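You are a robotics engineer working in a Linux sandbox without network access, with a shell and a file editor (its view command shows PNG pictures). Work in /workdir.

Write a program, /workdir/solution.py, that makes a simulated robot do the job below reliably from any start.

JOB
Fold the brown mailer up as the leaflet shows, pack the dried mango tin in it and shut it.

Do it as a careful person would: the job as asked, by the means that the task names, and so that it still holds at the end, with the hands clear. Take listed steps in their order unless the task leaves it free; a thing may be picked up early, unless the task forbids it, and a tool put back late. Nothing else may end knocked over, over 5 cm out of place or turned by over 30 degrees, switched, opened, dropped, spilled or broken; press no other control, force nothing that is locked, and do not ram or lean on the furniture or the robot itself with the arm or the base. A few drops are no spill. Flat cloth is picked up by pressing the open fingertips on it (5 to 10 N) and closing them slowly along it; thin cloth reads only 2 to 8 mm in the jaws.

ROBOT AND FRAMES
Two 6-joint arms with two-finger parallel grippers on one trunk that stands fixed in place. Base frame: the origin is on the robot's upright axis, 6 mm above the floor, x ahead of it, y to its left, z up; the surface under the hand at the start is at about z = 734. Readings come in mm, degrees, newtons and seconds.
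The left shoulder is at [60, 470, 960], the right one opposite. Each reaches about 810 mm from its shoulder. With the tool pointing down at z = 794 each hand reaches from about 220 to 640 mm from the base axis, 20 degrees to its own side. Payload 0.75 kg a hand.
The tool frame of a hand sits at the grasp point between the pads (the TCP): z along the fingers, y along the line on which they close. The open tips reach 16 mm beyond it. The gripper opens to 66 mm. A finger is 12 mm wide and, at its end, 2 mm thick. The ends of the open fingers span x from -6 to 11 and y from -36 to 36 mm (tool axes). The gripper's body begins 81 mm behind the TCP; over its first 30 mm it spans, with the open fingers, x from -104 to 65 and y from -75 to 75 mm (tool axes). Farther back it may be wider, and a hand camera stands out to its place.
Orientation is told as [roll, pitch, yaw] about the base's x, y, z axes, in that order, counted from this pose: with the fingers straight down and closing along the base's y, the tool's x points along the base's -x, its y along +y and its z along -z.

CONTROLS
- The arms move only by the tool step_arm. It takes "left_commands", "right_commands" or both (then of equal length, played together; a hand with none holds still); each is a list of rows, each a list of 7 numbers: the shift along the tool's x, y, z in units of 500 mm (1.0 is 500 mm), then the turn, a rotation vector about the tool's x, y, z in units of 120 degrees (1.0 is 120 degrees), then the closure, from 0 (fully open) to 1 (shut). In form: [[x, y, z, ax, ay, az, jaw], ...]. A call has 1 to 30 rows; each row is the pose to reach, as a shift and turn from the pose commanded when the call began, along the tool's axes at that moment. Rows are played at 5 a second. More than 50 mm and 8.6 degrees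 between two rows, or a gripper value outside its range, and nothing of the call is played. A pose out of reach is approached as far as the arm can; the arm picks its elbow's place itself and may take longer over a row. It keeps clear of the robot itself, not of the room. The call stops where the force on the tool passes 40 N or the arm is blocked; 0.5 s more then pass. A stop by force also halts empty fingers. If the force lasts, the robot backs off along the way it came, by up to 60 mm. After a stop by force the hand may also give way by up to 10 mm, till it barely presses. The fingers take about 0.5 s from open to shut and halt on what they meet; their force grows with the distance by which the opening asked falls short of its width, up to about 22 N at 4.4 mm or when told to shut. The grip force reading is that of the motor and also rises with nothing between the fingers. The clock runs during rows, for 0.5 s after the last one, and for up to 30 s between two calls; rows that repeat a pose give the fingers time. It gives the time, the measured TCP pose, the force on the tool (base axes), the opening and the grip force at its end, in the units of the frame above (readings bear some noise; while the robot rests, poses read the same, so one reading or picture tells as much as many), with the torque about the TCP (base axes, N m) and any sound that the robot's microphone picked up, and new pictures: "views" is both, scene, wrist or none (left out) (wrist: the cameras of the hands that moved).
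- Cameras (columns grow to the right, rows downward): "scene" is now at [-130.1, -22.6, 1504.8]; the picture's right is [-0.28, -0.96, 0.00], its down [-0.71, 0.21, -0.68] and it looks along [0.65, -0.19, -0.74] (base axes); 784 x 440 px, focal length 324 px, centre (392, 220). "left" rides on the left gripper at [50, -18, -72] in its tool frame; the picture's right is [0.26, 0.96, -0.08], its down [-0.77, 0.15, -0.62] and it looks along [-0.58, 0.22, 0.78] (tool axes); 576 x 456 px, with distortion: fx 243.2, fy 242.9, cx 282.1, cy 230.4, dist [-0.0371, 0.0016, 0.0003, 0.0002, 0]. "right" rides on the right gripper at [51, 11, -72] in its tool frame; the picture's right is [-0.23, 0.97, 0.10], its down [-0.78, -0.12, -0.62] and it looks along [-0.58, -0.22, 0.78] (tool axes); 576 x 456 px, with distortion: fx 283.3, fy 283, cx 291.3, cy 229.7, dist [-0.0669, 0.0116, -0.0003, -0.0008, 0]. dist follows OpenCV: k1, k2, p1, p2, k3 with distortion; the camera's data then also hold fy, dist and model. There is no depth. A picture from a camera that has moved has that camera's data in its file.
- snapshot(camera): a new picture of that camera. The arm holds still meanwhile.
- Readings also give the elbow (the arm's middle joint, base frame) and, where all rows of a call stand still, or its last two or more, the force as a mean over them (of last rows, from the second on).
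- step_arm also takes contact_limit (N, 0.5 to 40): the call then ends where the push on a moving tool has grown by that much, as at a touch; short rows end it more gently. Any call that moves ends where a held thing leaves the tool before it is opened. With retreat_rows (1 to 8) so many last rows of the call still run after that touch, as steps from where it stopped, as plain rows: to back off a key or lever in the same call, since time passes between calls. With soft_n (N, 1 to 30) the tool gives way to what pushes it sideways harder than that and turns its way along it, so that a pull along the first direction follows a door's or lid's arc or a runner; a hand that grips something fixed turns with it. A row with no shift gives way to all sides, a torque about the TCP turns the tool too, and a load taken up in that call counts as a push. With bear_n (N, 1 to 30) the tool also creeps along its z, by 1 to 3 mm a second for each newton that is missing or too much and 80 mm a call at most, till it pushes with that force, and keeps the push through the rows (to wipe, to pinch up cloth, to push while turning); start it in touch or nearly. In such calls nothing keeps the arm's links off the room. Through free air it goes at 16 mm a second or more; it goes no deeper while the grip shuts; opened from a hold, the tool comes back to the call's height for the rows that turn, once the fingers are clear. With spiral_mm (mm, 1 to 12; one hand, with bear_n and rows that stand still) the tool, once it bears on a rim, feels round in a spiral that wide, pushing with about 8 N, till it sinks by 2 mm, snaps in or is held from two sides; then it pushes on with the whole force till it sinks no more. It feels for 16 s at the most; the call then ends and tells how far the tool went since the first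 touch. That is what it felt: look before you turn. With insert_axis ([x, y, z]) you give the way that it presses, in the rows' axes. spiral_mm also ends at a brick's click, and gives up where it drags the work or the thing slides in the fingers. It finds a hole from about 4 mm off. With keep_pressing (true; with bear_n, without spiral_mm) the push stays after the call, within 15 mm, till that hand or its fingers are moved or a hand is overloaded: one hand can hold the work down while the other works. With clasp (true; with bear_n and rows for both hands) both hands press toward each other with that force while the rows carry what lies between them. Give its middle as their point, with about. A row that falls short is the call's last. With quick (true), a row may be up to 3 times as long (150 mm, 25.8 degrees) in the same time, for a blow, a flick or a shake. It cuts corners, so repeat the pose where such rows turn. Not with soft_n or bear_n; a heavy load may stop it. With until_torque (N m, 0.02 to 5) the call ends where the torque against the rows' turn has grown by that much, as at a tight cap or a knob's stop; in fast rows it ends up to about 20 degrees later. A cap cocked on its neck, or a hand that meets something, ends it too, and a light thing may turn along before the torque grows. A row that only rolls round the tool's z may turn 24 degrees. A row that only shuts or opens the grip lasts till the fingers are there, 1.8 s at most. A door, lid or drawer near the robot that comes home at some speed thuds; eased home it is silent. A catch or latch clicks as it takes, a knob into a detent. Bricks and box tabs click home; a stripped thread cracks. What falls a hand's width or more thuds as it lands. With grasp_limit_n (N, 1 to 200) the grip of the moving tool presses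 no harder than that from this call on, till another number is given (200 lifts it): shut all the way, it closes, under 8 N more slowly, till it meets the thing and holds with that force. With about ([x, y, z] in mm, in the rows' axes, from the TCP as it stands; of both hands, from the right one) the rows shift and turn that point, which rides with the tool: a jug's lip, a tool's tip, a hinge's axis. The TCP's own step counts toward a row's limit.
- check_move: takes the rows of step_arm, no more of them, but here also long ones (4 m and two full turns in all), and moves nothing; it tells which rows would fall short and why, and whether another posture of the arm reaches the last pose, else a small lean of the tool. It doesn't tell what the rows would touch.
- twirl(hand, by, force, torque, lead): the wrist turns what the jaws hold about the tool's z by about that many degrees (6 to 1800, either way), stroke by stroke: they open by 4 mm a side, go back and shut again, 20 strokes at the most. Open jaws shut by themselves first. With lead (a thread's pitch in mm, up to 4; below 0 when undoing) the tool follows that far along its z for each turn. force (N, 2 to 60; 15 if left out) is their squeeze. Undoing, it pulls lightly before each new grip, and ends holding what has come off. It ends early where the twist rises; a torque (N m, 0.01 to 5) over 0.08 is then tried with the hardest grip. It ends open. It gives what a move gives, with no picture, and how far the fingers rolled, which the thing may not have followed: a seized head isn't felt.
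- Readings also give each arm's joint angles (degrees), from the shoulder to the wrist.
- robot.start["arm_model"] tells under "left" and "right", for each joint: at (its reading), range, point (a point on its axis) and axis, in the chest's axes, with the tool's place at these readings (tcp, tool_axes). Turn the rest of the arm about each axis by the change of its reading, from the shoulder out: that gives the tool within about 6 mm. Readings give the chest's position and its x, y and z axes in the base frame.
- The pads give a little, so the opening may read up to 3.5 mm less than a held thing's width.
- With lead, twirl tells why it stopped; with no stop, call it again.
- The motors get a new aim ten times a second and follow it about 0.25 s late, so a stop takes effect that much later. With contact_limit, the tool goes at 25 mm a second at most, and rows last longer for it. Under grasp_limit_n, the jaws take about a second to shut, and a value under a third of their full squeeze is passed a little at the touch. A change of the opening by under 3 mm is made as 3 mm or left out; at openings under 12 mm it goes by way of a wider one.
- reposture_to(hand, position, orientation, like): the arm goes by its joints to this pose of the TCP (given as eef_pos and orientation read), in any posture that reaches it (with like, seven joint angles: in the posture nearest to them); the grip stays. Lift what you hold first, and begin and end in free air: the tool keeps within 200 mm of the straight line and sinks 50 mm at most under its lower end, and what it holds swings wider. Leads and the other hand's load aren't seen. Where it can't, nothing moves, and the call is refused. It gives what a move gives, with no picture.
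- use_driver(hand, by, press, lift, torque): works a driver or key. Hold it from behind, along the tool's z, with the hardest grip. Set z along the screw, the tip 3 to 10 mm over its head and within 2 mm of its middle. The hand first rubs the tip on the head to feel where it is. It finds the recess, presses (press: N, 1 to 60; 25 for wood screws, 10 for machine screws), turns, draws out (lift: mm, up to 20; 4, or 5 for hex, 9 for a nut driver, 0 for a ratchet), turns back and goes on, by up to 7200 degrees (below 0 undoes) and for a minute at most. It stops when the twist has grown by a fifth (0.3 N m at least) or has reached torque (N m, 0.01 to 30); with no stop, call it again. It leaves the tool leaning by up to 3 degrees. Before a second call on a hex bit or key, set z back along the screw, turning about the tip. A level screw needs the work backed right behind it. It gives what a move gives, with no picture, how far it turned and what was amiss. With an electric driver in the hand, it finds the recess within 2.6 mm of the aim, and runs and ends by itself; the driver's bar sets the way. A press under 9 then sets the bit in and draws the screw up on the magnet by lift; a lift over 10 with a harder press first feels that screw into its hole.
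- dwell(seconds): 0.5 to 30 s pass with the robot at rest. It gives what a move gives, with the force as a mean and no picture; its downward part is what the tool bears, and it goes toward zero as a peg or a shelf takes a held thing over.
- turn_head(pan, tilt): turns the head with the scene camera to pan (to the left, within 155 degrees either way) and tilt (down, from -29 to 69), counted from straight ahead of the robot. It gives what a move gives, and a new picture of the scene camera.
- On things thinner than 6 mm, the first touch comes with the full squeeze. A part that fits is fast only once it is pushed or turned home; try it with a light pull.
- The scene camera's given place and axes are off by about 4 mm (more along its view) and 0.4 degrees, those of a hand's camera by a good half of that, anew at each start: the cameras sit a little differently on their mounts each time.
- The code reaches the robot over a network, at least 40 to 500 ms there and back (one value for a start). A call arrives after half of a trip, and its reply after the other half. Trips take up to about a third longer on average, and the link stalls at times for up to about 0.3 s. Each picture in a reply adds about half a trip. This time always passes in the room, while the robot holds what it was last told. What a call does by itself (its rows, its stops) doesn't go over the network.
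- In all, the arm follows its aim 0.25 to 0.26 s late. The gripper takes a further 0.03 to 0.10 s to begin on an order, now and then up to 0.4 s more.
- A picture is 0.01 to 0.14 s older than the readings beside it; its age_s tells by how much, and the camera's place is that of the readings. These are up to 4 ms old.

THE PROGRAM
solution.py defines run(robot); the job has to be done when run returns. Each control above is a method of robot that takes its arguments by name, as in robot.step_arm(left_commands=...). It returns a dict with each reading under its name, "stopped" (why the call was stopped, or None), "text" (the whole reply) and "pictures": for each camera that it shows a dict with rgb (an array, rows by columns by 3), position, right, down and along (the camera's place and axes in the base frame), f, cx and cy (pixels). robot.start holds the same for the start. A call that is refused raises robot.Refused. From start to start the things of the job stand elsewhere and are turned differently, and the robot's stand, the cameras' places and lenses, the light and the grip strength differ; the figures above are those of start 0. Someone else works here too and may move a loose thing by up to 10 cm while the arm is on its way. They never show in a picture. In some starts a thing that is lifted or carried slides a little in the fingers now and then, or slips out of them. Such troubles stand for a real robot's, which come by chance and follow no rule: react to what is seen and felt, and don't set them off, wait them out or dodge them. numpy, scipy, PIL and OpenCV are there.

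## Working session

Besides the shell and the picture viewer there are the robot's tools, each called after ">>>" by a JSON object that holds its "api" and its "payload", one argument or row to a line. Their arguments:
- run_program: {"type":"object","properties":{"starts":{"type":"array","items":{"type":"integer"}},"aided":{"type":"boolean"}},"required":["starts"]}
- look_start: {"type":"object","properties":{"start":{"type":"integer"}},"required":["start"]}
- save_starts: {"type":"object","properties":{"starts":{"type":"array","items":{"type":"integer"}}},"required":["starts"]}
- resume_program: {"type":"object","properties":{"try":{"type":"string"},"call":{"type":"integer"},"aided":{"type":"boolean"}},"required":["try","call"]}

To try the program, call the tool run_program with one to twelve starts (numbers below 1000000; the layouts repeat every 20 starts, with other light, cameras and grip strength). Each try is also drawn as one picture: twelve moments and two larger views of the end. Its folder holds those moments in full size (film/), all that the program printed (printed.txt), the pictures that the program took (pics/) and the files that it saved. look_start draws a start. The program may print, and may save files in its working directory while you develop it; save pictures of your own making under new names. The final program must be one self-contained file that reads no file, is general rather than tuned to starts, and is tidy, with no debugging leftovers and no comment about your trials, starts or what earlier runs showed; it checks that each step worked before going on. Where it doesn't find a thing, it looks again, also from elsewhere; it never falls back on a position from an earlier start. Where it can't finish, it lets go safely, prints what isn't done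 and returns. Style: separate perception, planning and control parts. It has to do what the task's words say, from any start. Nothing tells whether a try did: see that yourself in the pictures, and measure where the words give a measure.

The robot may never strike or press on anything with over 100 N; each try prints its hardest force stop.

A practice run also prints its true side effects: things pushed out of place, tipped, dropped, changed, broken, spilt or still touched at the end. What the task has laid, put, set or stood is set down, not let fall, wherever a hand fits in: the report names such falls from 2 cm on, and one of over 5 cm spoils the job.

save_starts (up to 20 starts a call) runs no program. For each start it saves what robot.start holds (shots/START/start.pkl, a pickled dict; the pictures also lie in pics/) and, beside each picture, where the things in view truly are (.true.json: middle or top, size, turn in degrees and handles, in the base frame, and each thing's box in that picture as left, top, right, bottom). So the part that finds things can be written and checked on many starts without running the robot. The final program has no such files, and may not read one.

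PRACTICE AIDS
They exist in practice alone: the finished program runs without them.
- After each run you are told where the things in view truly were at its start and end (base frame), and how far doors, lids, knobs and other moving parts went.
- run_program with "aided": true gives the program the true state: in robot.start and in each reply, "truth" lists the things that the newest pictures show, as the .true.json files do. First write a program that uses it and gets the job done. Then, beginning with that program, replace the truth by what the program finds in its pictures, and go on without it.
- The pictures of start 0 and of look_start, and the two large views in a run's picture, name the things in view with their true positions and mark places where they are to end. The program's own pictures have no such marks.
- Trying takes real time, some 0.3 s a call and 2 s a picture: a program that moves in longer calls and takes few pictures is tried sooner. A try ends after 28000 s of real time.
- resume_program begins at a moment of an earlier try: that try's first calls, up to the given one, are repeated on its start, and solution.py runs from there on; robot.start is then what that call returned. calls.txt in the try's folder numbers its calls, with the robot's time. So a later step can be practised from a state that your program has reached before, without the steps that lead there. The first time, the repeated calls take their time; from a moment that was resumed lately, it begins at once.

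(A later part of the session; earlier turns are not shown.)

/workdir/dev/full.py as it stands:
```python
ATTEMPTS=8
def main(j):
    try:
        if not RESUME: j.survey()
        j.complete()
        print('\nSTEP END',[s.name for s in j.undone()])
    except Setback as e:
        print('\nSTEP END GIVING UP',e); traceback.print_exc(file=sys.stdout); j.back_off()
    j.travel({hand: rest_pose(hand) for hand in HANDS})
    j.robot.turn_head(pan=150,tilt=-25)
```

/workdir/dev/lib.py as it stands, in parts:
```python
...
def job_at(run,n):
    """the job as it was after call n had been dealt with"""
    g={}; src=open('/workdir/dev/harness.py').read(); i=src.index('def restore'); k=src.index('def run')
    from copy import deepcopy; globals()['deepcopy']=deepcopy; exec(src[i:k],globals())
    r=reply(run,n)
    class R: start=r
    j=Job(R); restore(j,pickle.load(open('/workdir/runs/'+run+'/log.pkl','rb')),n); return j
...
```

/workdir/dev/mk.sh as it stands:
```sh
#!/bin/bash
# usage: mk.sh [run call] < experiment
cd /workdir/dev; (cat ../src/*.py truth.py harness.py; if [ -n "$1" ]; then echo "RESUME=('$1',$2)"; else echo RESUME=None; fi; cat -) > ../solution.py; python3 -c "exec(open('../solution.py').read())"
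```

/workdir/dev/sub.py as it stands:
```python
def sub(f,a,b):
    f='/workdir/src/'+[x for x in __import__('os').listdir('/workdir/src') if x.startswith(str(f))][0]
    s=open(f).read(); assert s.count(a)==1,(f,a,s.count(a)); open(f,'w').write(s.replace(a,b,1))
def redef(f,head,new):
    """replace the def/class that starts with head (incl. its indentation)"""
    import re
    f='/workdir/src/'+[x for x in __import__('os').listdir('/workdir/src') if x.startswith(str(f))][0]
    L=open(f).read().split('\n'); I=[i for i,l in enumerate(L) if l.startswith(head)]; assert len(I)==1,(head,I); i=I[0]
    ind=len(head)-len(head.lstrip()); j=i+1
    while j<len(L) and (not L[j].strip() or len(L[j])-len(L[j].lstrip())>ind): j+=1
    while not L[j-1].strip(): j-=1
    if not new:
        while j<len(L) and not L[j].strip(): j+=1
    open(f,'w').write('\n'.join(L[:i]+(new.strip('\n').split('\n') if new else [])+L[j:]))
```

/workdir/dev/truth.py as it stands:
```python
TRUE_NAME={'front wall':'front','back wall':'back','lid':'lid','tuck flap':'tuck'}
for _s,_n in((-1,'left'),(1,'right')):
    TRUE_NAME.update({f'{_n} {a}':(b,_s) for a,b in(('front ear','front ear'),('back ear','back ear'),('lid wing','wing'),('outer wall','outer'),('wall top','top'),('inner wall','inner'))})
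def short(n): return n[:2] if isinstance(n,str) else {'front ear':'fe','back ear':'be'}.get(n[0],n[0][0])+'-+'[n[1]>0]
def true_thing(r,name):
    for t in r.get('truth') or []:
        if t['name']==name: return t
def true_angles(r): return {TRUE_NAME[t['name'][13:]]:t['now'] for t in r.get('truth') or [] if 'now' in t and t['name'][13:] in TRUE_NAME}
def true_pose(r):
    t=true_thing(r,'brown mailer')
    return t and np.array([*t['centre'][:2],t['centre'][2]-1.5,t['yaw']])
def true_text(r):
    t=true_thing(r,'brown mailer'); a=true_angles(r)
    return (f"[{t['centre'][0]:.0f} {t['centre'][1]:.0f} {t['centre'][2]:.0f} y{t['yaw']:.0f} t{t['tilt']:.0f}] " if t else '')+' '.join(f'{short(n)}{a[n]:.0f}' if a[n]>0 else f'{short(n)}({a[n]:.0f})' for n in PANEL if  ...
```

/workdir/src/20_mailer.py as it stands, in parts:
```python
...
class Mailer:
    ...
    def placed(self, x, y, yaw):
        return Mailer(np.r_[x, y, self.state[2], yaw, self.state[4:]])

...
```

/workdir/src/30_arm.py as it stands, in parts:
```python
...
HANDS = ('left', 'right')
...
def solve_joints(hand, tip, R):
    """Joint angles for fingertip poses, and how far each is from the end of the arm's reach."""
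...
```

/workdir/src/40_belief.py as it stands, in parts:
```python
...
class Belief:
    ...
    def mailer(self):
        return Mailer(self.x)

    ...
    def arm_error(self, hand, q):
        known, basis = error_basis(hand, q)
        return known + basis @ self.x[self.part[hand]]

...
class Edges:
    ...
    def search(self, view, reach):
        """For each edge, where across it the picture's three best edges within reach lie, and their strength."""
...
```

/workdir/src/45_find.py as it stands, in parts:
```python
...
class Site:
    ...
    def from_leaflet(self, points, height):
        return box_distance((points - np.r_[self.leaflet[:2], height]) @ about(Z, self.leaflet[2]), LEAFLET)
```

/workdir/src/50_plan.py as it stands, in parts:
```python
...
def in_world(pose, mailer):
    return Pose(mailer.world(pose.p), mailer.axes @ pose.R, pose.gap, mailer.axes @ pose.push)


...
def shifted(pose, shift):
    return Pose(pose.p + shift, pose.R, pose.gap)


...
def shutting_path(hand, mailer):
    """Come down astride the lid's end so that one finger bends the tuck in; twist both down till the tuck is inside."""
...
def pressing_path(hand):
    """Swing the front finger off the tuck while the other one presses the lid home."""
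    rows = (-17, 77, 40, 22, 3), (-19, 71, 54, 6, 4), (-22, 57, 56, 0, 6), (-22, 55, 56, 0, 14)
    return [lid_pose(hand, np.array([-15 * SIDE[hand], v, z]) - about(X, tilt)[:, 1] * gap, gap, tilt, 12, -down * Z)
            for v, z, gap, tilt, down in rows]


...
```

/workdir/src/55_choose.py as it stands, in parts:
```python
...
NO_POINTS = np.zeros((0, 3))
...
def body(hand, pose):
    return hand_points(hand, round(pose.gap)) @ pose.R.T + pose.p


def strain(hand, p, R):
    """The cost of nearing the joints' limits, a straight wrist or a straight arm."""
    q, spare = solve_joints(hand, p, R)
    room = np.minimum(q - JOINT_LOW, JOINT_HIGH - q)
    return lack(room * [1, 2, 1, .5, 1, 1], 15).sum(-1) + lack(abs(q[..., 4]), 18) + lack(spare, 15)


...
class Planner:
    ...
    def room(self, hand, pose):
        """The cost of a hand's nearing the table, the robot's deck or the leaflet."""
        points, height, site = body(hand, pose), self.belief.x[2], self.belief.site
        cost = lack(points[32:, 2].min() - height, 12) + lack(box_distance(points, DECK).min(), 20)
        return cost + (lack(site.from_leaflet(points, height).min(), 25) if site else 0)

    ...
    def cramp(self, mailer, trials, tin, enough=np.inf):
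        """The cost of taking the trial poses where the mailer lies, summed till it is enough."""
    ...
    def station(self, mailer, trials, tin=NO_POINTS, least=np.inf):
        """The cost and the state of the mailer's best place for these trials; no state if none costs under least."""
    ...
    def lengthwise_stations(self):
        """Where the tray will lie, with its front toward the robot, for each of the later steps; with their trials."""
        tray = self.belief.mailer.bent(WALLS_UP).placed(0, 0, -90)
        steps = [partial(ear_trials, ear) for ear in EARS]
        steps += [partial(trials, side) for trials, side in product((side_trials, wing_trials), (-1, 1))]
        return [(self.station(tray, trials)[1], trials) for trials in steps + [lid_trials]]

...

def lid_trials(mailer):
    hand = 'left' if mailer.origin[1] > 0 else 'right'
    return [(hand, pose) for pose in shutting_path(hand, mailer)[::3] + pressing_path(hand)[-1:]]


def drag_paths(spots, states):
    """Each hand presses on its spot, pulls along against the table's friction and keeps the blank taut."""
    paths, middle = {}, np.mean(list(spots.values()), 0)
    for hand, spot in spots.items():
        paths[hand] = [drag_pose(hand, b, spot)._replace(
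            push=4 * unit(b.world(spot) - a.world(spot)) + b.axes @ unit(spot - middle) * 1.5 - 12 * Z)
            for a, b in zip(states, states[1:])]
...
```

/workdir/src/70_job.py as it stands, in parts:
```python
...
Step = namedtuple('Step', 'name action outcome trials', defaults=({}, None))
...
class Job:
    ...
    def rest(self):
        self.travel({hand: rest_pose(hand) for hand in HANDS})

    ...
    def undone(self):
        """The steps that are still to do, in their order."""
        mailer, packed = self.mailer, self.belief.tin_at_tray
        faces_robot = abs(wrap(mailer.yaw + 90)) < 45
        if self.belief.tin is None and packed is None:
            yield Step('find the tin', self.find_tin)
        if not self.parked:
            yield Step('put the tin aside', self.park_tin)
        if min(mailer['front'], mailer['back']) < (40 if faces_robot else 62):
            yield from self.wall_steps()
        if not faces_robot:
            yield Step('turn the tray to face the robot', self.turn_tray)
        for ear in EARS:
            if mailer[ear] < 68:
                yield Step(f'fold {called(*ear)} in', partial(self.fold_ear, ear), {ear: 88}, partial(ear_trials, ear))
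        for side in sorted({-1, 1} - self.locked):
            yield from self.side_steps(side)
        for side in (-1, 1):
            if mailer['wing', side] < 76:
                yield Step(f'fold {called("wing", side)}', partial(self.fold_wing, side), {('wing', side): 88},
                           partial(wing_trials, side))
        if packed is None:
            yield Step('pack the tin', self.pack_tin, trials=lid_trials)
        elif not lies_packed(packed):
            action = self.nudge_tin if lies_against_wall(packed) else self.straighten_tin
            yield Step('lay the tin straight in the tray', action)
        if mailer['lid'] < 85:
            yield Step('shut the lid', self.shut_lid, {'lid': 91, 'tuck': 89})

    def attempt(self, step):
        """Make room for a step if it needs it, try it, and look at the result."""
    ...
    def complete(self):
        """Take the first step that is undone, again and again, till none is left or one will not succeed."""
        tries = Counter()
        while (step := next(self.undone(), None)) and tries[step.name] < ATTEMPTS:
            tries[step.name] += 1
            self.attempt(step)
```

```bash
cd /workdir && dev/mk.sh < dev/full.py; cat dev/brief.py | head -40; cat dev/parks.py | head -20
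```

```text
# brief.py K : per run only the steps with trouble or repeats
import sys,glob,re,collections
for d in sorted(glob.glob('/workdir/runs/*'))[-int(sys.argv[1]):]:
    steps=[];tail=[];seen=collections.Counter()
    for l in open(d+'/printed.txt'):
        if l.startswith('STEP END'): tail.append(' END '+l[9:80].strip())
        elif l.startswith('STEP'):
            w=l.split(); nm=''.join(x[:3].capitalize() for x in w[3:] if x not in('the','to','and','in','off','over'))[:9]; seen[nm]+=1
            steps.append([' '+w[1]+nm]+(['*'] if seen[nm]>(3 if nm[:3] in('Lay','Mak') else 1) else []))
        elif l.startswith('Trying'): (steps[-1] if steps else tail).append('[FAIL '+(l.split(': ',1)[1] if steps else l).strip().replace('the ','')[:75]+']')
        elif 'LOOK FAILED' in l: steps[-1].append('[LOOK]')
        elif 'thud' in l or 'left the tool' in l or 'passed its limit' in l: steps[-1].append('['+l.strip()[:60]+']')
        elif 'WRONG' in l:
            w=[x for x in l.split('WRONG')[1].split() if not re.match(r'[ti][-+]',x)]
            if w: steps[-1].append('[WRONG '+' '.join(w)+']')
        elif 'Error' in l or '.Setback' in l or l.startswith(('Giving','Not done','The mailer is')): tail.append(' || '+l.strip()[:200])
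    print('==',d.split('/')[-1],''.join(''.join(s) for s in steps if len(s)>1),*tail)
exec(open('/workdir/dev/lib.py').read())
for s in map(int,sys.argv[1:]):
    r=shot(s)
    class R: start=r
    j=Job(R); P=j.plan; t=time.time()
    try: j.eyes.survey(r)
    except Setback as e: print(s,e); continue
    if j.belief.tin is None: print(s,'no tin'); continue
    a=j.crosswise=P.crosswise_station(); S=P.lengthwise_stations(); box=S[-1][0].place
    place=P.parking([(a,crosswise_trials)]+S); tin=j.belief.tin
    g=P.tin_hold([tin,place]) if place is not None else (0,)
    if place is not None: j.belief.tin=place
    h=min(P.tin_hold([j.belief.tin,box+f*Z]) for f in (0,180))
    c=max(P.cramp(st,tr(st),P.tin_points())-P.cramp(st,tr(st),NO_POINTS) for st,tr in [(a,crosswise_trials)]+S)
    print(s,np.int32(tin),None if place is None else np.int32(place),'grip',int(g[0]),'pack',int(h[0]),'hinder',int(c),f'{time.time()-t:.0f}s','<<<'*int(max(g[0],h[0],c)>40),flush=True)
```

>>> {"api": "run_program", "payload": {
  "starts": [1001],
  "aided": true
}}

```text
start 1001: the program ran to its end; ended at 852 s after 269 calls; force stops 0; side effects: none; picture: runs/126_start1001/film.png
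truly, at the start (base frame, mm): brown mailer middle [432.0, 305.0, 751.0], turned 150.0 degrees; dried mango tin middle [296.0, -53.0, 766.0], turned -97.0 degrees; brown mailer inside top [430.0, 302.0, 752.0], turned 150.0 degrees; brown mailer tuck flap middle [312.0, 95.0, 751.0], turned to -0.0 degrees (shut 90.0, open 0.0); brown mailer left lid wing middle [436.0, 113.0, 751.0], turned to 0.0 degrees (shut 90.0, open 0.0); brown mailer lid middle [350.0, 162.0, 751.0], turned to -0.0 degrees (shut 90.0, open 0.0); brown mailer right front ear middle [375.0, 432.0, 751.0], turned to -0.0 degrees (shut 90.0, open 0.0); brown mailer right outer wall middle [330.0, 364.0, 751.0], turned to -0.0 degrees (shut 90.0, open 0.0); brown mailer right wall top middle [304.0, 378.0, 751.0], turned to -0.0 degrees (shut 90.0, open 0.0); brown mailer right inner wall middle [278.0, 393.0, 751.0], turned to -0.0 degrees (shut 90.0, open 0.0); brown mailer front wall middle [473.0, 377.0, 751.0], turned to 0.0 degrees (shut 90.0, open 0.0); brown mailer left back ear middle [489.0, 179.0, 751.0], turned to 0.0 degrees (shut 90.0, open 0.0); brown mailer right lid wing middle [264.0, 210.0, 751.0], turned to 0.0 degrees (shut 90.0, open 0.0); brown mailer back wall middle [391.0, 233.0, 751.0], turned to -0.0 degrees (shut 90.0, open 0.0); brown mailer right back ear middle [294.0, 290.0, 751.0], turned to 0.0 degrees (shut 90.0, open 0.0); brown mailer left front ear middle [570.0, 321.0, 751.0], turned to -0.0 degrees (shut 90.0, open 0.0)
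truly, at the end (base frame, mm): brown mailer left wall top middle [415.0, 92.0, 804.0], turned to 91.7 degrees (shut 90.0, open 0.0); brown mailer right wall top middle [413.0, -83.0, 804.0], turned to 92.8 degrees (shut 90.0, open 0.0); brown mailer left outer wall middle [415.0, 96.0, 778.0], turned to 89.5 degrees (shut 90.0, open 0.0); brown mailer right outer wall middle [413.0, -86.0, 778.0], turned to 89.5 degrees (shut 90.0, open 0.0); brown mailer left inner wall middle [415.0, 89.0, 778.0], turned to 87.5 degrees (shut 90.0, open 0.0); brown mailer left lid wing middle [415.0, 85.0, 782.0], turned to 88.8 degrees (shut 90.0, open 0.0); brown mailer right inner wall middle [413.0, -79.0, 777.0], turned to 86.5 degrees (shut 90.0, open 0.0); brown mailer right lid wing middle [413.0, -75.0, 782.0], turned to 88.8 degrees (shut 90.0, open 0.0); brown mailer front wall middle [357.0, 5.0, 777.0], turned to 89.0 degrees (shut 90.0, open 0.0); brown mailer tuck flap middle [360.0, 5.0, 776.0], turned to 88.5 degrees (shut 90.0, open 0.0); brown mailer lid middle [414.0, 5.0, 801.0], turned to 91.0 degrees (shut 90.0, open 0.0)
truly, parts that move: brown mailer tuck flap turns from 90 (shut) to 0 (open) degrees: -0 at the start, -0 to 127.9 on the way, 88.5 at the end; brown mailer left lid wing turns from 90 (shut) to 0 (open) degrees: 0 at the start, -2.2 to 172 on the way, 88.8 at the end; brown mailer lid turns from 90 (shut) to 0 (open) degrees: -0 at the start, -28.1 to 91 on the way, 91 at the end; brown mailer right front ear turns from 90 (shut) to 0 (open) degrees: -0 at the start, -28 to 172 on the way, 89.5 at the end; brown mailer right outer wall turns from 90 (shut) to 0 (open) degrees: -0 at the start, -0 to 90.5 on the way, 89.5 at the end; brown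 mailer right wall top turns from 90 (shut) to 0 (open) degrees: -0 at the start, -0 to 94.1 on the way, 92.8 at the end; brown mailer right inner wall turns from 90 (shut) to 0 (open) degrees: -0 at the start, -0 to 109.6 on the way, 86.5 at the end; brown mailer front wall turns from 90 (shut) to 0 (open) degrees: 0 at the start, 0 to 149.2 on the way, 89 at the end
```

```bash
cd /workdir && grep -A0 "^STEP\|look q" runs/126_start1001/printed.txt | cut -c1-60 | tail -32; cat dev/lib.py | head -50
```

```text
--
STEP #198 638s press the right side home
#200 649s look q0.83 [426 5 747 y-95] fr90 ba90 li(-10) tu50
#204 661s look q0.88 [427 6 747 y-95] fr90 ba90 li(-10) tu50
--
STEP #204 661s fold the left wing
#207 669s look q0.88 [427 6 747 y-95] fr90 ba90 li(-10) tu50
#211 675s look q0.88 [428 7 747 y-95] fr90 ba90 li(-12) tu50
#218 695s look q0.83 [428 7 747 y-95] fr90 ba90 li(-11) tu50
--
STEP #218 695s fold the right wing
#221 706s look q0.82 [429 7 747 y-95] fr90 ba90 li(-11) tu50
#225 712s look q0.69 [429 6 747 y-95] fr90 ba90 li(-17) tu50
#232 733s look q0.87 [430 4 747 y-95] fr90 ba90 li(-11) tu51
--
STEP #232 733s pack the tin
STEP #232 733s make room to pack the tin
#234 744s look q0.78 [430 4 747 y-95] fr90 ba90 li(-11) tu51
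#239 756s look q0.90 [396 1 747 y-90] fr90 ba90 li(-11) tu51
--
#249 778s look q0.93 [396 1 747 y-90] fr90 ba90 li(-11) tu51
#254 793s look q0.87 [404 2 748 y-91] fr90 ba90 li(-12) tu52
--
STEP #254 793s find the tin
#257 796s look q0.90 [404 2 748 y-91] fr90 ba90 li(-12) tu52
--
STEP #257 796s shut the lid
#259 801s look q0.88 [404 2 748 y-90] fr90 ba90 li(-12) tu52
#262 813s look q0.83 [404 2 748 y-91] fr90 ba90 li47 tu123 f
#267 830s look q0.88 [411 3 748 y-91] fr90 ba90 li94 tu89 fe
--
STEP END []
# loads the sources for offline work
import glob,pickle,json,sys,os,time
for _f in sorted(glob.glob('/workdir/src/*.py')): exec(compile(open(_f).read(),_f,'exec'))
np.set_printoptions(suppress=True,precision=2,linewidth=200)
exec(open('/workdir/dev/truth.py').read())
def overlay(view,mailer,scale=1):
    im=np.clip(view.rgb[...,::-1]*230/view.white,0,255).astype('u1').copy(); e=Edges(view,mailer)
    im=cv2.resize(im,None,fx=scale,fy=scale,interpolation=cv2.INTER_CUBIC)
    for p,r in zip(e.pixels,e.rim): cv2.circle(im,tuple(np.round((p+.5)*scale-.5).astype(int)),1,(255,0,0) if r else (0,0,255),-1)
    return im if view.name=='scene' else im[::-1,::-1].copy()
def tile(ims,cols,out='/tmp/m.png',scale=1,names=None):
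    ims=[cv2.resize(i,None,fx=scale,fy=scale,interpolation=cv2.INTER_AREA) for i in ims]
    H=max(i.shape[0] for i in ims);W=max(i.shape[1] for i in ims); M=np.zeros((-(-len(ims)//cols)*H,cols*W,3),'u1')
    for k,i in enumerate(ims):
        if names: cv2.putText(i,str(names[k]),(3,14),0,.5,(0,0,255),1)
        M[k//cols*H:k//cols*H+i.shape[0],k%cols*W:k%cols*W+i.shape[1]]=i
    cv2.imwrite(out,M)
def shot(i):
    s=pickle.load(open(f'/workdir/shots/{i}/start.pkl','rb')); t=json.load(open(f'/workdir/shots/{i}/pics/000_scene.true.json'))
    s['truth']=t if isinstance(t,list) else t['things']; return s
def loadpic(f):
    p=json.load(open(f[:-4]+'.json')); p={k:(np.array(v) if isinstance(v,list) else v) for k,v in p.items()}
    p['rgb']=cv2.imread(f)[...,::-1].copy(); return p
@lru_cache(4)
def runlog(run): return pickle.load(open('/workdir/runs/'+run+'/log.pkl','rb'))
def reply(run,n):
    d='/workdir/runs/'+run; L=runlog(run); r=dict(L[n]); r['pictures']={c:loadpic(sorted(glob.glob(f'{d}/pics/*_{c}.png'),key=lambda f:int(os.path.basename(f).split('_')[0]))[-sum(c in L[k]['pics'] for k in L if k>=n)]) for c in r['pics']}; return r
def job_at(run,n):
    """the job as it was after call n had been dealt with"""
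    g={}; src=open('/workdir/dev/harness.py').read(); i=src.index('def restore'); k=src.index('def run')
    from copy import deepcopy; globals()['deepcopy']=deepcopy; exec(src[i:k],globals())
    r=reply(run,n)
    class R: start=r
    j=Job(R); restore(j,pickle.load(open('/workdir/runs/'+run+'/log.pkl','rb')),n); return j
exec(open('/workdir/dev/truth.py').read())
def clearance(hand,pose,mailer,skip=()):
    """nearest card to fingers and to body; pose in the mailer's frame"""
    own=mailer.unplaced(); k=np.r_[FACE_PANEL,EDGE_PANEL]; pts=own.locate(k,np.vstack([FACE_POINT,EDGE_POINT]))
    keep=~np.isin(k,[PANEL[n] for n in skip])&(pts[:,2]>6); k=k[keep]; q=(pts[keep]-pose.p)@pose.R; B=hand_boxes(hand,round(pose.gap)); out=''
    for name,b in (('fing',B[:8]),('body',B[8:])):
        d=box_distance(q,b); i=d.argmin(); out+=f' {name} {d[i]:.0f} {short(list(PANEL)[k[i]])}'
    return out
def topdown(j,r,states=(),step=2.):
    v=View('scene',r,j.belief); h=j.belief.x[2]; xs,ys=np.arange(900,100,-step),np.arange(600,-600,-step)
    P=grid(xs,ys,[h]).reshape(len(xs),len(ys),3); im=np.clip(sample(np.float32(v.rgb),v.project(P))[...,::-1]*230/v.white,0,255).astype('u1').copy()
    S=j.belief.site; im[abs(S.inland(P))<1.5]=(0,0,255); im[abs(S.from_leaflet(P,h)-1)<1.2]=(255,0,255)
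    for k,st in enumerate(states):
        for p in st.locate(EDGE_PANEL,EDGE_POINT): cv2.circle(im,(int((600-p[1])/step),int((900-p[0])/step)),1,[(255,0,0),(0,140,0),(0,200,255)][k%3],-1)
    return im
```

```bash
cd /workdir && cat > /tmp/t.py <<'E'
exec(open('/workdir/dev/lib.py').read())
j=job_at('126_start1001',257); P=j.plan; print(j.belief.site.leaflet)
for x in (404,415,425,439,450):
    m=j.mailer.placed(x,-2,-92)
    for h in HANDS:
        ps=[in_world(p,m) for p in shutting_path(h,m)][:4]
        print(x,h,[int(strain(h,p.p,p.R)) for p in ps],[int(P.room(h,p)) for p in ps],[int(j.belief.site.from_leaflet(body(h,p),j.belief.x[2]).min()) for p in ps],[int(solve_joints(h,p.p,p.R)[1]) for p in ps],solve_joints(h,ps[0].p,ps[0].R)[0].round(),j.belief.arm_error(h,solve_joints(h,ps[0].p,ps[0].R)[0]))
    print('  cramp',P.cramp(m,lid_trials(m),NO_POINTS))
print(P.station(m,lid_trials)[0],P.station(m,lid_trials)[1].place)
E
python3 /tmp/t.py; for d in runs/12[24]_*; do python3 - $d <<'E'
import sys,re
L=open(sys.argv[1]+'/printed.txt').read().split('\n')
i=max(k for k,l in enumerate(L) if l.startswith('STEP') and l.endswith('s pack the tin'))
o=[]
for l in L[i-3:]:
    if l.startswith('STEP'): o.append(''.join(w[0] for w in l.split()[3:]))
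    m=re.search(r'look q\S+ \[(\S+) (\S+) \S+ y(\S+)\]',l)
    if m: o.append(','.join(m.groups()))
print(sys.argv[1][-3:],*o)
E
done
```

```text
[650.  135.  -27.5]
404 left [0, 0, 0, 0] [0, 0, 0, 0] [84, 75, 86, 92] [20, 28, 43, 49] [ 40.  45.  41.  23.  73. -56.] [-1.79 -2.51 -6.35  1.93 -2.06 -2.14]
404 right [0, 0, 0, 0] [0, 0, 0, 0] [40, 32, 49, 63] [32, 40, 54, 60] [ 39.  41.  49.  23.  69. -54.] [-2.81 -1.66 -4.79  0.13  0.6  -1.84]
  cramp 0.6303775194437166
415 left [4, 0, 0, 0] [0, 0, 0, 0] [76, 66, 78, 84] [12, 20, 35, 41] [ 39.  49.  35.  23.  77. -55.] [-1.67 -2.66 -6.24  1.94 -2.03 -2.02]
415 right [0, 0, 0, 0] [0, 13, 0, 0] [32, 21, 38, 52] [24, 32, 46, 52] [ 39.  44.  44.  22.  71. -53.] [-2.82 -1.6  -4.68  0.14  0.6  -1.84]
  cramp 1.315598160552685
425 left [93, 5, 0, 0] [0, 0, 0, 0] [69, 57, 70, 76] [5, 12, 27, 34] [ 38.  53.  27.  23.  80. -54.] [-1.49 -2.84 -6.11  1.93 -2.   -1.87]
425 right [0, 0, 0, 0] [0, 174, 0, 0] [27, 11, 28, 42] [17, 24, 39, 44] [ 38.  46.  39.  22.  74. -53.] [-2.82 -1.54 -4.58  0.14  0.61 -1.83]
  cramp 7.006049815301353
439 left [439, 167, 0, 0] [0, 0, 0, 0] [56, 46, 58, 65] [-5, 2, 17, 24] [ 37.  61.  11.  23.  88. -52.] [-1.15 -3.13 -5.85  1.89 -1.93 -1.6 ]
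439 right [68, 0, 0, 0] [13, 437, 109, 0] [21, 4, 14, 28] [6, 14, 28, 34] [ 37.  52.  28.  22.  78. -52.] [-2.8  -1.41 -4.44  0.16  0.61 -1.83]
  cramp 114.32755946744145
450 left [846, 492, 39, 0] [0, 0, 0, 0] [46, 37, 48, 57] [-13, -6, 8, 16] [ 37.  61.  11.  23.  88. -53.] [-1.21 -3.15 -5.84  1.91 -1.91 -1.61]
450 right [308, 87, 0, 0] [159, 437, 421, 48] [12, 4, 4, 18] [-1, 5, 20, 26] [ 36.  61.  11.  22.  86. -49.] [-2.73 -1.2  -4.28  0.19  0.63 -1.81]
  cramp 371.6845762970289
0.0 [390.  -0. -90.]
137 387,4,-87 389,1,-88 ptt 389,1,-88 391,-0,-87 ftt 391,-0,-87 stl 391,-1,-87 391,0,-87 395,4,-87 
150 413,5,-87 414,4,-88 ptt 414,4,-88 417,5,-87 ftt 417,5,-87 stl 417,4,-87 417,5,-87 419,7,-87 
151 379,2,-90 380,-1,-90 ptt 380,-1,-90 384,2,-92 ftt 384,2,-92 stl 384,2,-92 384,2,-92 388,3,-92 
152 414,-8,-83 415,-10,-83 ptt mrtptt 415,-10,-83 392,-1,-90 392,-1,-90 396,-1,-88 ftt 396,-1,-88 stl 396,-1,-88 396,0,-88 399,3,-88 
153 428,10,-88 428,9,-89 ptt 428,9,-89 432,8,-87 ftt 432,8,-87 stl 432,8,-87 432,8,-87 436,9,-87 
154 396,3,-76 396,3,-77 ptt 396,3,-77 398,5,-78 ftt 398,5,-78 stl 398,5,-78 398,6,-78 403,8,-78 
155 439,-4,-88 440,-4,-88 ptt mrtptt 440,-4,-88 396,-0,-89 396,-0,-89 400,2,-90 ftt 400,2,-90 stl 400,2,-90 400,1,-89 405,2,-90 
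156 411,-10,-81 411,-11,-81 ptt mrtptt 411,-11,-81 393,-4,-89 393,-4,-89 396,-2,-90 ftt 396,-2,-90 stl 396,-3,-90 396,-2,-90 396,1,-89 
158 355,5,-86 356,4,-87 ptt 356,4,-87 361,7,-88 ftt 361,7,-88 stl 361,7,-88 361,6,-88 365,8,-88 
159 429,-12,-87 430,-13,-87 ptt mrtptt 430,-13,-87 407,-1,-89 407,-1,-89 411,1,-91 ftt 412,2,-91 stl 412,1,-91 411,2,-90 413,5,-90 
160 398,7,-87 398,6,-87 ptt 398,6,-87 403,6,-86 ftt 403,6,-86 stl 403,6,-86 403,6,-86 404,9,-86 
161 433,-5,-93 434,-6,-93 ptt 434,-6,-93 437,-6,-93 ftt 437,-6,-93 stl 437,-6,-93 437,-6,-93 442,-6,-93 
162 435,-7,-93 436,-8,-93 ptt 436,-8,-93 436,-9,-92 ftt 436,-9,-92 stl 436,-8,-92 436,-9,-92 441,-9,-92 
163 378,2,-87 379,0,-88 ptt 379,0,-88 382,2,-88 ftt 382,2,-88 stl 382,2,-88 382,3,-88 385,4,-88 
164 392,-2,-88 393,-4,-88 ptt 393,-4,-88 399,-0,-90 ftt 399,-0,-90 stl 400,-1,-90 399,-0,-90 401,1,-90 
165 395,-3,-87 397,-6,-87 ptt 397,-6,-87 403,-2,-90 ftt 403,-2,-90 stl 403,-3,-90 403,-2,-90 406,-1,-90 
166 333,-1,-88 334,-1,-89 ptt mrtptt 334,-1,-89 380,-0,-91 380,-0,-91 383,1,-91 ftt 383,1,-91 stl 384,1,-91 384,1,-91 386,4,-91 
167 456,-8,-90 457,-10,-90 ptt mrtptt 457,-10,-90 423,-37,-89 423,-37,-89 427,-35,-89 ftt 428,-35,-89 stl 428,-35,-89 428,-34,-90 428,-38,-90 
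168 336,-30,-97 337,-32,-97 ptt mrtptt 337,-32,-97 386,-3,-90 386,-3,-91 394,0,-93 ftt 394,0,-93 stl 394,0,-93 394,1,-92 396,3,-92 
169 433,1,-90 435,-1,-90 ptt mrtptt 435,-1,-90 398,1,-90 398,1,-90 403,2,-91 ftt 403,2,-91 stl 403,2,-91 403,2,-90 404,5,-90 
170 426,-0,-90 426,-3,-91 ptt 426,-3,-91 428,-1,-91 ftt 428,-2,-91 stl 428,-1,-91 428,-2,-91 429,-4,-91 
171 398,-9,-82 399,-11,-83 ptt 399,-11,-83 404,-7,-84 ftt 404,-7,-84 stl 404,-7,-84 404,-7,-85 408,-7,-84 
172 433,2,-90 433,1,-91 ptt mrtptt 433,1,-91 397,1,-90 397,0,-90 400,1,-90 ftt 400,1,-90 stl 400,1,-90 400,1,-90 404,3,-90 
173 418,-10,-84 418,-11,-84 ptt mrtptt 419,-11,-84 395,-3,-89 395,-3,-89 399,-1,-91 ftt 399,-0,-91 stl 399,-1,-91 399,0,-91 400,4,-90 
```

```bash
cd /workdir && python3 - <<'E'
exec(open('/workdir/dev/sub.py').read())
redef(55,'def lid_trials','''
def lid_trials(mailer):
    hand = 'left' if mailer.origin[1] > 0 else 'right'
    path = shutting_path(hand, mailer)
    return [(hand, pose) for pose in path[:2] + path[3::3] + pressing_path(hand)[-1:]]


def packing_trials(mailer):
    """The lid must still be in reach if packing pushes the tray back a little."""
    return [(hand, shifted(pose, 12 * Y)) for hand, pose in lid_trials(mailer)[:2]] + lid_trials(mailer)[2:]
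''')
sub(55,"steps + [lid_trials]]","steps + [packing_trials]]")
sub(70,"self.pack_tin, trials=lid_trials)","self.pack_tin, trials=packing_trials)")
sub(70,"self.shut_lid, {'lid': 91, 'tuck': 89})","self.shut_lid, {'lid': 91, 'tuck': 89}, lid_trials)")
E
dev/mk.sh 126_start1001 257 <<'E'
def main(j):
    j.attempt(Step('push away',partial(j.place_tray,j.mailer.placed(445,-2,-92))))
    j.complete(); print('STEP END',[s.name for s in j.undone()])
    j.rest()
E
```

```text
(no output)
```

>>> {"api": "resume_program", "payload": {
  "try": "126_start1001",
  "call": 257,
  "aided": true
}}

```text
start 1001: the program ran to its end; ended at 868 s after 25 calls; force stops 0; side effects: none; picture: runs/127_start1001/film.png
truly, at the start (base frame, mm): brown mailer middle [432.0, 305.0, 751.0], turned 150.0 degrees; dried mango tin middle [296.0, -53.0, 766.0], turned -97.0 degrees; brown mailer inside top [430.0, 302.0, 752.0], turned 150.0 degrees; brown mailer tuck flap middle [312.0, 95.0, 751.0], turned to -0.0 degrees (shut 90.0, open 0.0); brown mailer left lid wing middle [436.0, 113.0, 751.0], turned to 0.0 degrees (shut 90.0, open 0.0); brown mailer lid middle [350.0, 162.0, 751.0], turned to -0.0 degrees (shut 90.0, open 0.0); brown mailer right front ear middle [375.0, 432.0, 751.0], turned to -0.0 degrees (shut 90.0, open 0.0); brown mailer right outer wall middle [330.0, 364.0, 751.0], turned to -0.0 degrees (shut 90.0, open 0.0); brown mailer right wall top middle [304.0, 378.0, 751.0], turned to -0.0 degrees (shut 90.0, open 0.0); brown mailer right inner wall middle [278.0, 393.0, 751.0], turned to -0.0 degrees (shut 90.0, open 0.0); brown mailer front wall middle [473.0, 377.0, 751.0], turned to 0.0 degrees (shut 90.0, open 0.0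); brown mailer left back ear middle [489.0, 179.0, 751.0], turned to 0.0 degrees (shut 90.0, open 0.0); brown mailer right lid wing middle [264.0, 210.0, 751.0], turned to 0.0 degrees (shut 90.0, open 0.0); brown mailer back wall middle [391.0, 233.0, 751.0], turned to -0.0 degrees (shut 90.0, open 0.0); brown mailer right back ear middle [294.0, 290.0, 751.0], turned to 0.0 degrees (shut 90.0, open 0.0); brown mailer left front ear middle [570.0, 321.0, 751.0], turned to -0.0 degrees (shut 90.0, open 0.0)
truly, at the end (base frame, mm): brown mailer left wall top middle [406.0, 92.0, 804.0], turned to 91.6 degrees (shut 90.0, open 0.0); brown mailer right wall top middle [405.0, -83.0, 804.0], turned to 92.7 degrees (shut 90.0, open 0.0); brown mailer left outer wall middle [406.0, 95.0, 778.0], turned to 89.5 degrees (shut 90.0, open 0.0); brown mailer right outer wall middle [405.0, -87.0, 778.0], turned to 89.5 degrees (shut 90.0, open 0.0); brown mailer left inner wall middle [406.0, 88.0, 778.0], turned to 87.6 degrees (shut 90.0, open 0.0); brown mailer left lid wing middle [406.0, 84.0, 782.0], turned to 88.8 degrees (shut 90.0, open 0.0); brown mailer right inner wall middle [405.0, -80.0, 777.0], turned to 86.6 degrees (shut 90.0, open 0.0); brown mailer right lid wing middle [405.0, -76.0, 782.0], turned to 88.8 degrees (shut 90.0, open 0.0); brown mailer front wall middle [349.0, 4.0, 777.0], turned to 89.1 degrees (shut 90.0, open 0.0); brown mailer tuck flap middle [352.0, 4.0, 776.0], turned to 88.5 degrees (shut 90.0, open 0.0); brown mailer lid middle [406.0, 4.0, 801.0], turned to 91.1 degrees (shut 90.0, open 0.0)
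truly, parts that move: brown mailer tuck flap turns from 90 (shut) to 0 (open) degrees: -0 at the start, -0 to 127.9 on the way, 88.5 at the end; brown mailer left lid wing turns from 90 (shut) to 0 (open) degrees: 0 at the start, -2.2 to 172 on the way, 88.8 at the end; brown mailer lid turns from 90 (shut) to 0 (open) degrees: -0 at the start, -28.1 to 91.1 on the way, 91.1 at the end; brown mailer right front ear turns from 90 (shut) to 0 (open) degrees: -0 at the start, -28 to 172 on the way, 89.5 at the end; brown mailer right outer wall turns from 90 (shut) to 0 (open) degrees: -0 at the start, -0 to 90.5 on the way, 89.5 at the end; brown mailer right wall top turns from 90 (shut) to 0 (open) degrees: -0 at the start, -0 to 94.1 on the way, 92.7 at the end; brown mailer right inner wall turns from 90 (shut) to 0 (open) degrees: -0 at the start, -0 to 109.6 on the way, 86.6 at the end; brown mailer front wall turns from 90 (shut) to 0 (open) degrees: 0 at the start, 0 to 149.2 on the way, 89.1 at the end
```

```bash
cd /workdir && cut -c1-230 $(ls -d runs/* | tail -1)/printed.txt | grep -v "^ *$"
```

```text
STEP #257 796s push away
#259 800s look q0.81 [404 2 748 y-91] fr90 ba90 li(-12) tu52 fe-90 be-90 w-89 o-90 t-90 i-90 fe+90 be+90 w+91 o+90 t+90 i+90 | [408 4 751 y-90 t0] fr89 ba89 li(-10) tu50 fe-90 be-90 w-89 o-90 t-92 i-88 fe+90 t+93 i+86
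#264 811s look q0.88 [438 -4 747 y-93] fr90 ba90 li(-10) tu50 fe-90 be-90 w-89 o-90 t-90 i-90 fe+90 be+90 w+90 o+90 t+90 i+90 | [440 -2 751 y-93 t0] tu50 fe-90 be-90 w-89 o-90 t-92 i-88 fe+90 be+90 w+88 o+90 t+93 i+86
  => [440 -2 751 y-93 t0] tu50 fe-90 be-90 w-89 o-90 t-92 i-88 fe+90 be+90 w+88 o+90 t+93 i+86 
STEP #264 811s shut the lid
STEP #264 811s make room to shut the lid
#266 815s look q0.79 [437 -4 748 y-93] fr90 ba90 li(-10) tu50 fe-90 be-90 w-88 o-90 t-90 i-90 fe+90 be+90 w+90 o+90 t+90 i+90 | [440 -2 751 y-93 t0] fr91 ba90 li(-10) tu50 fe-90 be-90 w-89 o-90 t-92 i-88 w+88 t+93 i+86
#271 827s look q0.87 [398 1 748 y-90] fr90 ba90 li(-10) tu51 fe-90 be-90 w-89 o-90 t-90 i-90 fe+90 be+90 w+90 o+90 t+90 i+90 | [401 3 751 y-90 t0] tu50 fe-90 be-90 w-89 o-90 t-92 i-88 fe+90 be+90 w+88 o+90 t+93 i+86
  => [401 3 751 y-90 t0] tu50 fe-90 be-90 w-89 o-90 t-92 i-88 fe+90 be+90 w+88 o+90 t+93 i+86 
#273 832s look q0.87 [398 1 748 y-90] fr90 ba90 li(-10) tu51 fe-90 be-90 w-89 o-90 t-90 i-90 fe+90 be+90 w+89 o+90 t+90 i+90 | [401 3 751 y-90 t0] fr90 ba90 li(-9) tu50 fe-90 be-90 w-89 t-92 i-88 w+88 o+90 t+93 i+86
#276 843s look q0.83 [398 1 748 y-90] fr90 ba90 li46 tu122 fe-90 be-90 w-89 o-90 t-90 i-90 fe+90 be+90 w+89 o+90 t+90 i+90 | [402 3 751 y-90 t0] fr90 ba91 li44 tu123 fe-90 w-89 t-92 i-88 w+88 o+90 t+93
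#281 860s look q0.91 [403 2 748 y-90] fr90 ba90 li94 tu89 fe-90 be-90 w-89 o-90 t-90 i-90 fe+90 be+90 w+89 o+90 t+90 i+90 | fr89 ba91 li91 tu88 w-89 o-90 t-92 i-88 w+89 o+90 t+93 i+87
  => fr89 ba91 li91 tu88 w-89 o-90 t-92 i-88 w+89 o+90 t+93 i+87 
STEP END []
```

```bash
cd /workdir && cat src/*.py > solution.py && python3 -c "exec(open('solution.py').read())" && cp solution.py backup/clean_128.py && awk 'length>120' solution.py | wc -l
```

```text
0
```

>>> {"api": "run_program", "payload": {
  "starts": [1010,1011,1012,1013,1014,1015,1016,1017,1018,1019],
  "aided": false
}}

```text
start 1010: the program ran to its end; ended at 800 s after 261 calls; force stops 0; side effects: none; picture: runs/128_start1010/film.png
truly, at the start (base frame, mm): brown mailer middle [342.0, 121.0, 750.0], turned -132.0 degrees; dried mango tin middle [503.0, -149.0, 765.0], turned -138.0 degrees; brown mailer inside top [345.0, 118.0, 751.0], turned -132.0 degrees; brown mailer front wall middle [280.0, 176.0, 750.0], turned to 0.0 degrees (shut 90.0, open 0.0); brown mailer left front ear middle [356.0, 259.0, 750.0], turned to -0.0 degrees (shut 90.0, open 0.0); brown mailer left outer wall middle [420.0, 208.0, 750.0], turned to -0.0 degrees (shut 90.0, open 0.0); brown mailer right front ear middle [206.0, 92.0, 750.0], turned to -0.0 degrees (shut 90.0, open 0.0); brown mailer left wall top middle [440.0, 230.0, 750.0], turned to 0.0 degrees (shut 90.0, open 0.0); brown mailer right outer wall middle [263.0, 33.0, 750.0], turned to -0.0 degrees (shut 90.0, open 0.0); brown mailer back wall middle [403.0, 65.0, 750.0], turned to -0.0 degrees (shut 90.0, open 0.0); brown mailer left inner wall middle [460.0, 252.0, 750.0], turned to 0.0 degrees (shut 90.0, open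 0.0); brown mailer left back ear middle [477.0, 149.0, 750.0], turned to 0.0 degrees (shut 90.0, open 0.0); brown mailer right wall top middle [243.0, 11.0, 750.0], turned to 0.0 degrees (shut 90.0, open 0.0); brown mailer right back ear middle [327.0, -17.0, 750.0], turned to 0.0 degrees (shut 90.0, open 0.0); brown mailer right inner wall middle [223.0, -11.0, 750.0], turned to 0.0 degrees (shut 90.0, open 0.0); brown mailer lid middle [464.0, 11.0, 750.0], turned to -0.0 degrees (shut 90.0, open 0.0)
truly, at the end (base frame, mm): brown mailer left wall top middle [399.0, 91.0, 803.0], turned to 91.7 degrees (shut 90.0, open 0.0); brown mailer right wall top middle [399.0, -85.0, 803.0], turned to 92.8 degrees (shut 90.0, open 0.0); brown mailer left outer wall middle [399.0, 94.0, 777.0], turned to 89.5 degrees (shut 90.0, open 0.0); brown mailer left inner wall middle [399.0, 87.0, 777.0], turned to 87.6 degrees (shut 90.0, open 0.0); brown mailer left lid wing middle [399.0, 83.0, 781.0], turned to 88.8 degrees (shut 90.0, open 0.0); brown mailer right outer wall middle [399.0, -88.0, 777.0], turned to 89.5 degrees (shut 90.0, open 0.0); brown mailer right inner wall middle [399.0, -81.0, 777.0], turned to 86.4 degrees (shut 90.0, open 0.0); brown mailer right lid wing middle [399.0, -77.0, 781.0], turned to 89.0 degrees (shut 90.0, open 0.0); brown mailer front wall middle [342.0, 3.0, 776.0], turned to 89.0 degrees (shut 90.0, open 0.0); brown mailer tuck flap middle [345.0, 3.0, 775.0], turned to 88.6 degrees (shut 90.0, open 0.0); brown mailer lid middle [399.0, 3.0, 801.0], turned to 91.0 degrees (shut 90.0, open 0.0)
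truly, parts that move: brown mailer front wall turns from 90 (shut) to 0 (open) degrees: 0 at the start, 0 to 149.1 on the way, 89 at the end; brown mailer left front ear turns from 90 (shut) to 0 (open) degrees: -0 at the start, -28.4 to 172 on the way, 89.5 at the end; brown mailer left outer wall turns from 90 (shut) to 0 (open) degrees: -0 at the start, -0 to 90.5 on the way, 89.5 at the end; brown mailer right front ear turns from 90 (shut) to 0 (open) degrees: -0 at the start, -28.4 to 170.2 on the way, 89.5 at the end; brown mailer left wall top turns from 90 (shut) to 0 (open) degrees: 0 at the start, 0 to 94.2 on the way, 91.7 at the end; brown mailer right outer wall turns from 90 (shut) to 0 (open) degrees: -0 at the start, -0 to 90.5 on the way, 89.5 at the end; brown mailer back wall turns from 90 (shut) to 0 (open) degrees: -0 at the start, -0.5 to 142.7 on the way, 91.4 at the end; brown mailer left inner wall turns from 90 (shut) to 0 (open) degrees: 0 at the start, 0 to 109.1 on the way, 87.6 at the end
The mailer is folded, packed and shut.

start 1011: the program ran to its end; ended at 917 s after 291 calls; force stops 0; side effects: none; picture: runs/128_start1011/film.png
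truly, at the start (base frame, mm): brown mailer middle [310.0, 228.0, 750.0], turned -70.0 degrees; dried mango tin middle [278.0, 7.0, 765.0], turned 145.0 degrees; brown mailer inside top [314.0, 229.0, 751.0], turned -70.0 degrees; brown mailer right front ear middle [272.0, 94.0, 750.0], turned to -0.0 degrees (shut 90.0, open 0.0); brown mailer right inner wall middle [372.0, 62.0, 750.0], turned to 0.0 degrees (shut 90.0, open 0.0); brown mailer right wall top middle [361.0, 90.0, 750.0], turned to 0.0 degrees (shut 90.0, open 0.0); brown mailer right outer wall middle [351.0, 118.0, 750.0], turned to -0.0 degrees (shut 90.0, open 0.0); brown mailer front wall middle [232.0, 199.0, 750.0], turned to 0.0 degrees (shut 90.0, open 0.0); brown mailer right back ear middle [426.0, 151.0, 750.0], turned to 0.0 degrees (shut 90.0, open 0.0); brown mailer left back ear middle [348.0, 361.0, 750.0], turned to 0.0 degrees (shut 90.0, open 0.0); brown mailer left inner wall middle [249.0, 394.0, 750.0], turned to 0.0 degrees (shut 90.0, open 0.0); brown mailer left wall top middle [259.0, 366.0, 750.0], turned to 0.0 degrees (shut 90.0, open 0.0); brown mailer left lid wing middle [431.0, 378.0, 750.0], turned to 0.0 degrees (shut 90.0, open 0.0); brown mailer left outer wall middle [269.0, 338.0, 750.0], turned to -0.0 degrees (shut 90.0, open 0.0); brown mailer back wall middle [388.0, 257.0, 750.0], turned to -0.0 degrees (shut 90.0, open 0.0); brown mailer right lid wing middle [500.0, 193.0, 750.0], turned to 0.0 degrees (shut 90.0, open 0.0)
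truly, at the end (base frame, mm): brown mailer left wall top middle [387.0, 94.0, 803.0], turned to 91.9 degrees (shut 90.0, open 0.0); brown mailer right wall top middle [360.0, -79.0, 803.0], turned to 92.8 degrees (shut 90.0, open 0.0); brown mailer left outer wall middle [388.0, 98.0, 777.0], turned to 89.5 degrees (shut 90.0, open 0.0); brown mailer right outer wall middle [360.0, -82.0, 777.0], turned to 89.5 degrees (shut 90.0, open 0.0); brown mailer left inner wall middle [387.0, 91.0, 777.0], turned to 87.3 degrees (shut 90.0, open 0.0); brown mailer left lid wing middle [386.0, 87.0, 781.0], turned to 88.8 degrees (shut 90.0, open 0.0); brown mailer right inner wall middle [361.0, -75.0, 776.0], turned to 86.4 degrees (shut 90.0, open 0.0); brown mailer right lid wing middle [362.0, -71.0, 781.0], turned to 88.8 degrees (shut 90.0, open 0.0); brown mailer front wall middle [318.0, 16.0, 776.0], turned to 89.2 degrees (shut 90.0, open 0.0); brown mailer tuck flap middle [321.0, 16.0, 775.0], turned to 88.3 degrees (shut 90.0, open 0.0); brown mailer lid middle [374.0, 8.0, 800.0], turned to 91.2 degrees (shut 90.0, open 0.0)
truly, parts that move: brown mailer right front ear turns from 90 (shut) to 0 (open) degrees: -0 at the start, -29.2 to 171.4 on the way, 89.5 at the end; brown mailer right inner wall turns from 90 (shut) to 0 (open) degrees: 0 at the start, 0 to 109 on the way, 86.4 at the end; brown mailer right wall top turns from 90 (shut) to 0 (open) degrees: 0 at the start, 0 to 94.1 on the way, 92.8 at the end; brown mailer right outer wall turns from 90 (shut) to 0 (open) degrees: -0 at the start, -1.8 to 90.5 on the way, 89.5 at the end; brown mailer front wall turns from 90 (shut) to 0 (open) degrees: 0 at the start, 0 to 149.6 on the way, 89.2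 at the end; brown mailer right back ear turns from 90 (shut) to 0 (open) degrees: 0 at the start, -19.3 to 165.8 on the way, 89.5 at the end; brown mailer left back ear turns from 90 (shut) to 0 (open) degrees: 0 at the start, -19.3 to 172 on the way, 89.5 at the end; brown mailer left inner wall turns from 90 (shut) to 0 (open) degrees: 0 at the start, 0 to 107.4 on the way, 87.3 at the end
The mailer is folded, packed and shut.

start 1012: the program ran to its end; ended at 839 s after 267 calls; force stops 0; side effects: none; picture: runs/128_start1012/film.png
truly, at the start (base frame, mm): brown mailer middle [441.0, 385.0, 749.0], turned 156.0 degrees; dried mango tin middle [364.0, -64.0, 764.0], turned 153.0 degrees; brown mailer inside top [439.0, 382.0, 750.0], turned 156.0 degrees; brown mailer tuck flap middle [340.0, 165.0, 749.0], turned to -0.0 degrees (shut 90.0, open 0.0); brown mailer lid middle [372.0, 236.0, 749.0], turned to -0.0 degrees (shut 90.0, open 0.0); brown mailer left lid wing middle [462.0, 194.0, 749.0], turned to 0.0 degrees (shut 90.0, open 0.0); brown mailer right lid wing middle [282.0, 275.0, 749.0], turned to 0.0 degrees (shut 90.0, open 0.0); brown mailer right front ear middle [372.0, 506.0, 749.0], turned to -0.0 degrees (shut 90.0, open 0.0); brown mailer right wall top middle [306.0, 446.0, 749.0], turned to 0.0 degrees (shut 90.0, open 0.0); brown mailer right outer wall middle [334.0, 434.0, 749.0], turned to -0.0 degrees (shut 90.0, open 0.0); brown mailer right inner wall middle [280.0, 459.0, 749.0], turned to 0.0 degrees (shut 90.0, open 0.0); brown mailer right back ear middle [305.0, 357.0, 749.0], turned to 0.0 degrees (shut 90.0, open 0.0); brown mailer front wall middle [475.0, 461.0, 749.0], turned to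 0.0 degrees (shut 90.0, open 0.0); brown mailer back wall middle [406.0, 310.0, 749.0], turned to -0.0 degrees (shut 90.0, open 0.0); brown mailer left back ear middle [509.0, 265.0, 749.0], turned to 0.0 degrees (shut 90.0, open 0.0); brown mailer left front ear middle [576.0, 413.0, 749.0], turned to -0.0 degrees (shut 90.0, open 0.0)
truly, at the end (base frame, mm): brown mailer left wall top middle [391.0, 87.0, 802.0], turned to 91.9 degrees (shut 90.0, open 0.0); brown mailer right wall top middle [404.0, -88.0, 801.0], turned to 92.7 degrees (shut 90.0, open 0.0); brown mailer left outer wall middle [391.0, 90.0, 775.0], turned to 89.5 degrees (shut 90.0, open 0.0); brown mailer right outer wall middle [404.0, -91.0, 775.0], turned to 89.5 degrees (shut 90.0, open 0.0); brown mailer left inner wall middle [392.0, 83.0, 775.0], turned to 87.4 degrees (shut 90.0, open 0.0); brown mailer left lid wing middle [392.0, 79.0, 780.0], turned to 88.8 degrees (shut 90.0, open 0.0); brown mailer right inner wall middle [404.0, -84.0, 775.0], turned to 86.6 degrees (shut 90.0, open 0.0); brown mailer right lid wing middle [404.0, -80.0, 780.0], turned to 88.8 degrees (shut 90.0, open 0.0); oregano jar middle [310.0, -731.0, 781.0], turned -92.0 degrees; brown mailer front wall middle [341.0, -5.0, 775.0], turned to 89.3 degrees (shut 90.0, open 0.0); brown mailer tuck flap middle [344.0, -4.0, 774.0], turned to 88.0 degrees (shut 90.0, open 0.0); brown mailer lid middle [398.0, 0.0, 799.0], turned to 91.5 degrees (shut 90.0, open 0.0)
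truly, parts that move: brown mailer tuck flap turns from 90 (shut) to 0 (open) degrees: -0 at the start, -0 to 131.7 on the way, 88 at the end; brown mailer lid turns from 90 (shut) to 0 (open) degrees: -0 at the start, -28.2 to 91.5 on the way, 91.5 at the end; brown mailer left lid wing turns from 90 (shut) to 0 (open) degrees: 0 at the start, -1.9 to 172 on the way, 88.8 at the end; brown mailer right lid wing turns from 90 (shut) to 0 (open) degrees: 0 at the start, 0 to 172 on the way, 88.8 at the end; brown mailer right front ear turns from 90 (shut) to 0 (open) degrees: -0 at the start, -32.1 to 170.9 on the way, 89.5 at the end; brown mailer right wall top turns from 90 (shut) to 0 (open) degrees: 0 at the start, 0 to 94 on the way, 92.7 at the end; brown mailer right outer wall turns from 90 (shut) to 0 (open) degrees: -0 at the start, -0 to 90.5 on the way, 89.5 at the end; brown mailer right inner wall turns from 90 (shut) to 0 (open) degrees: 0 at the start, 0 to 107.9 on the way, 86.6 at the end
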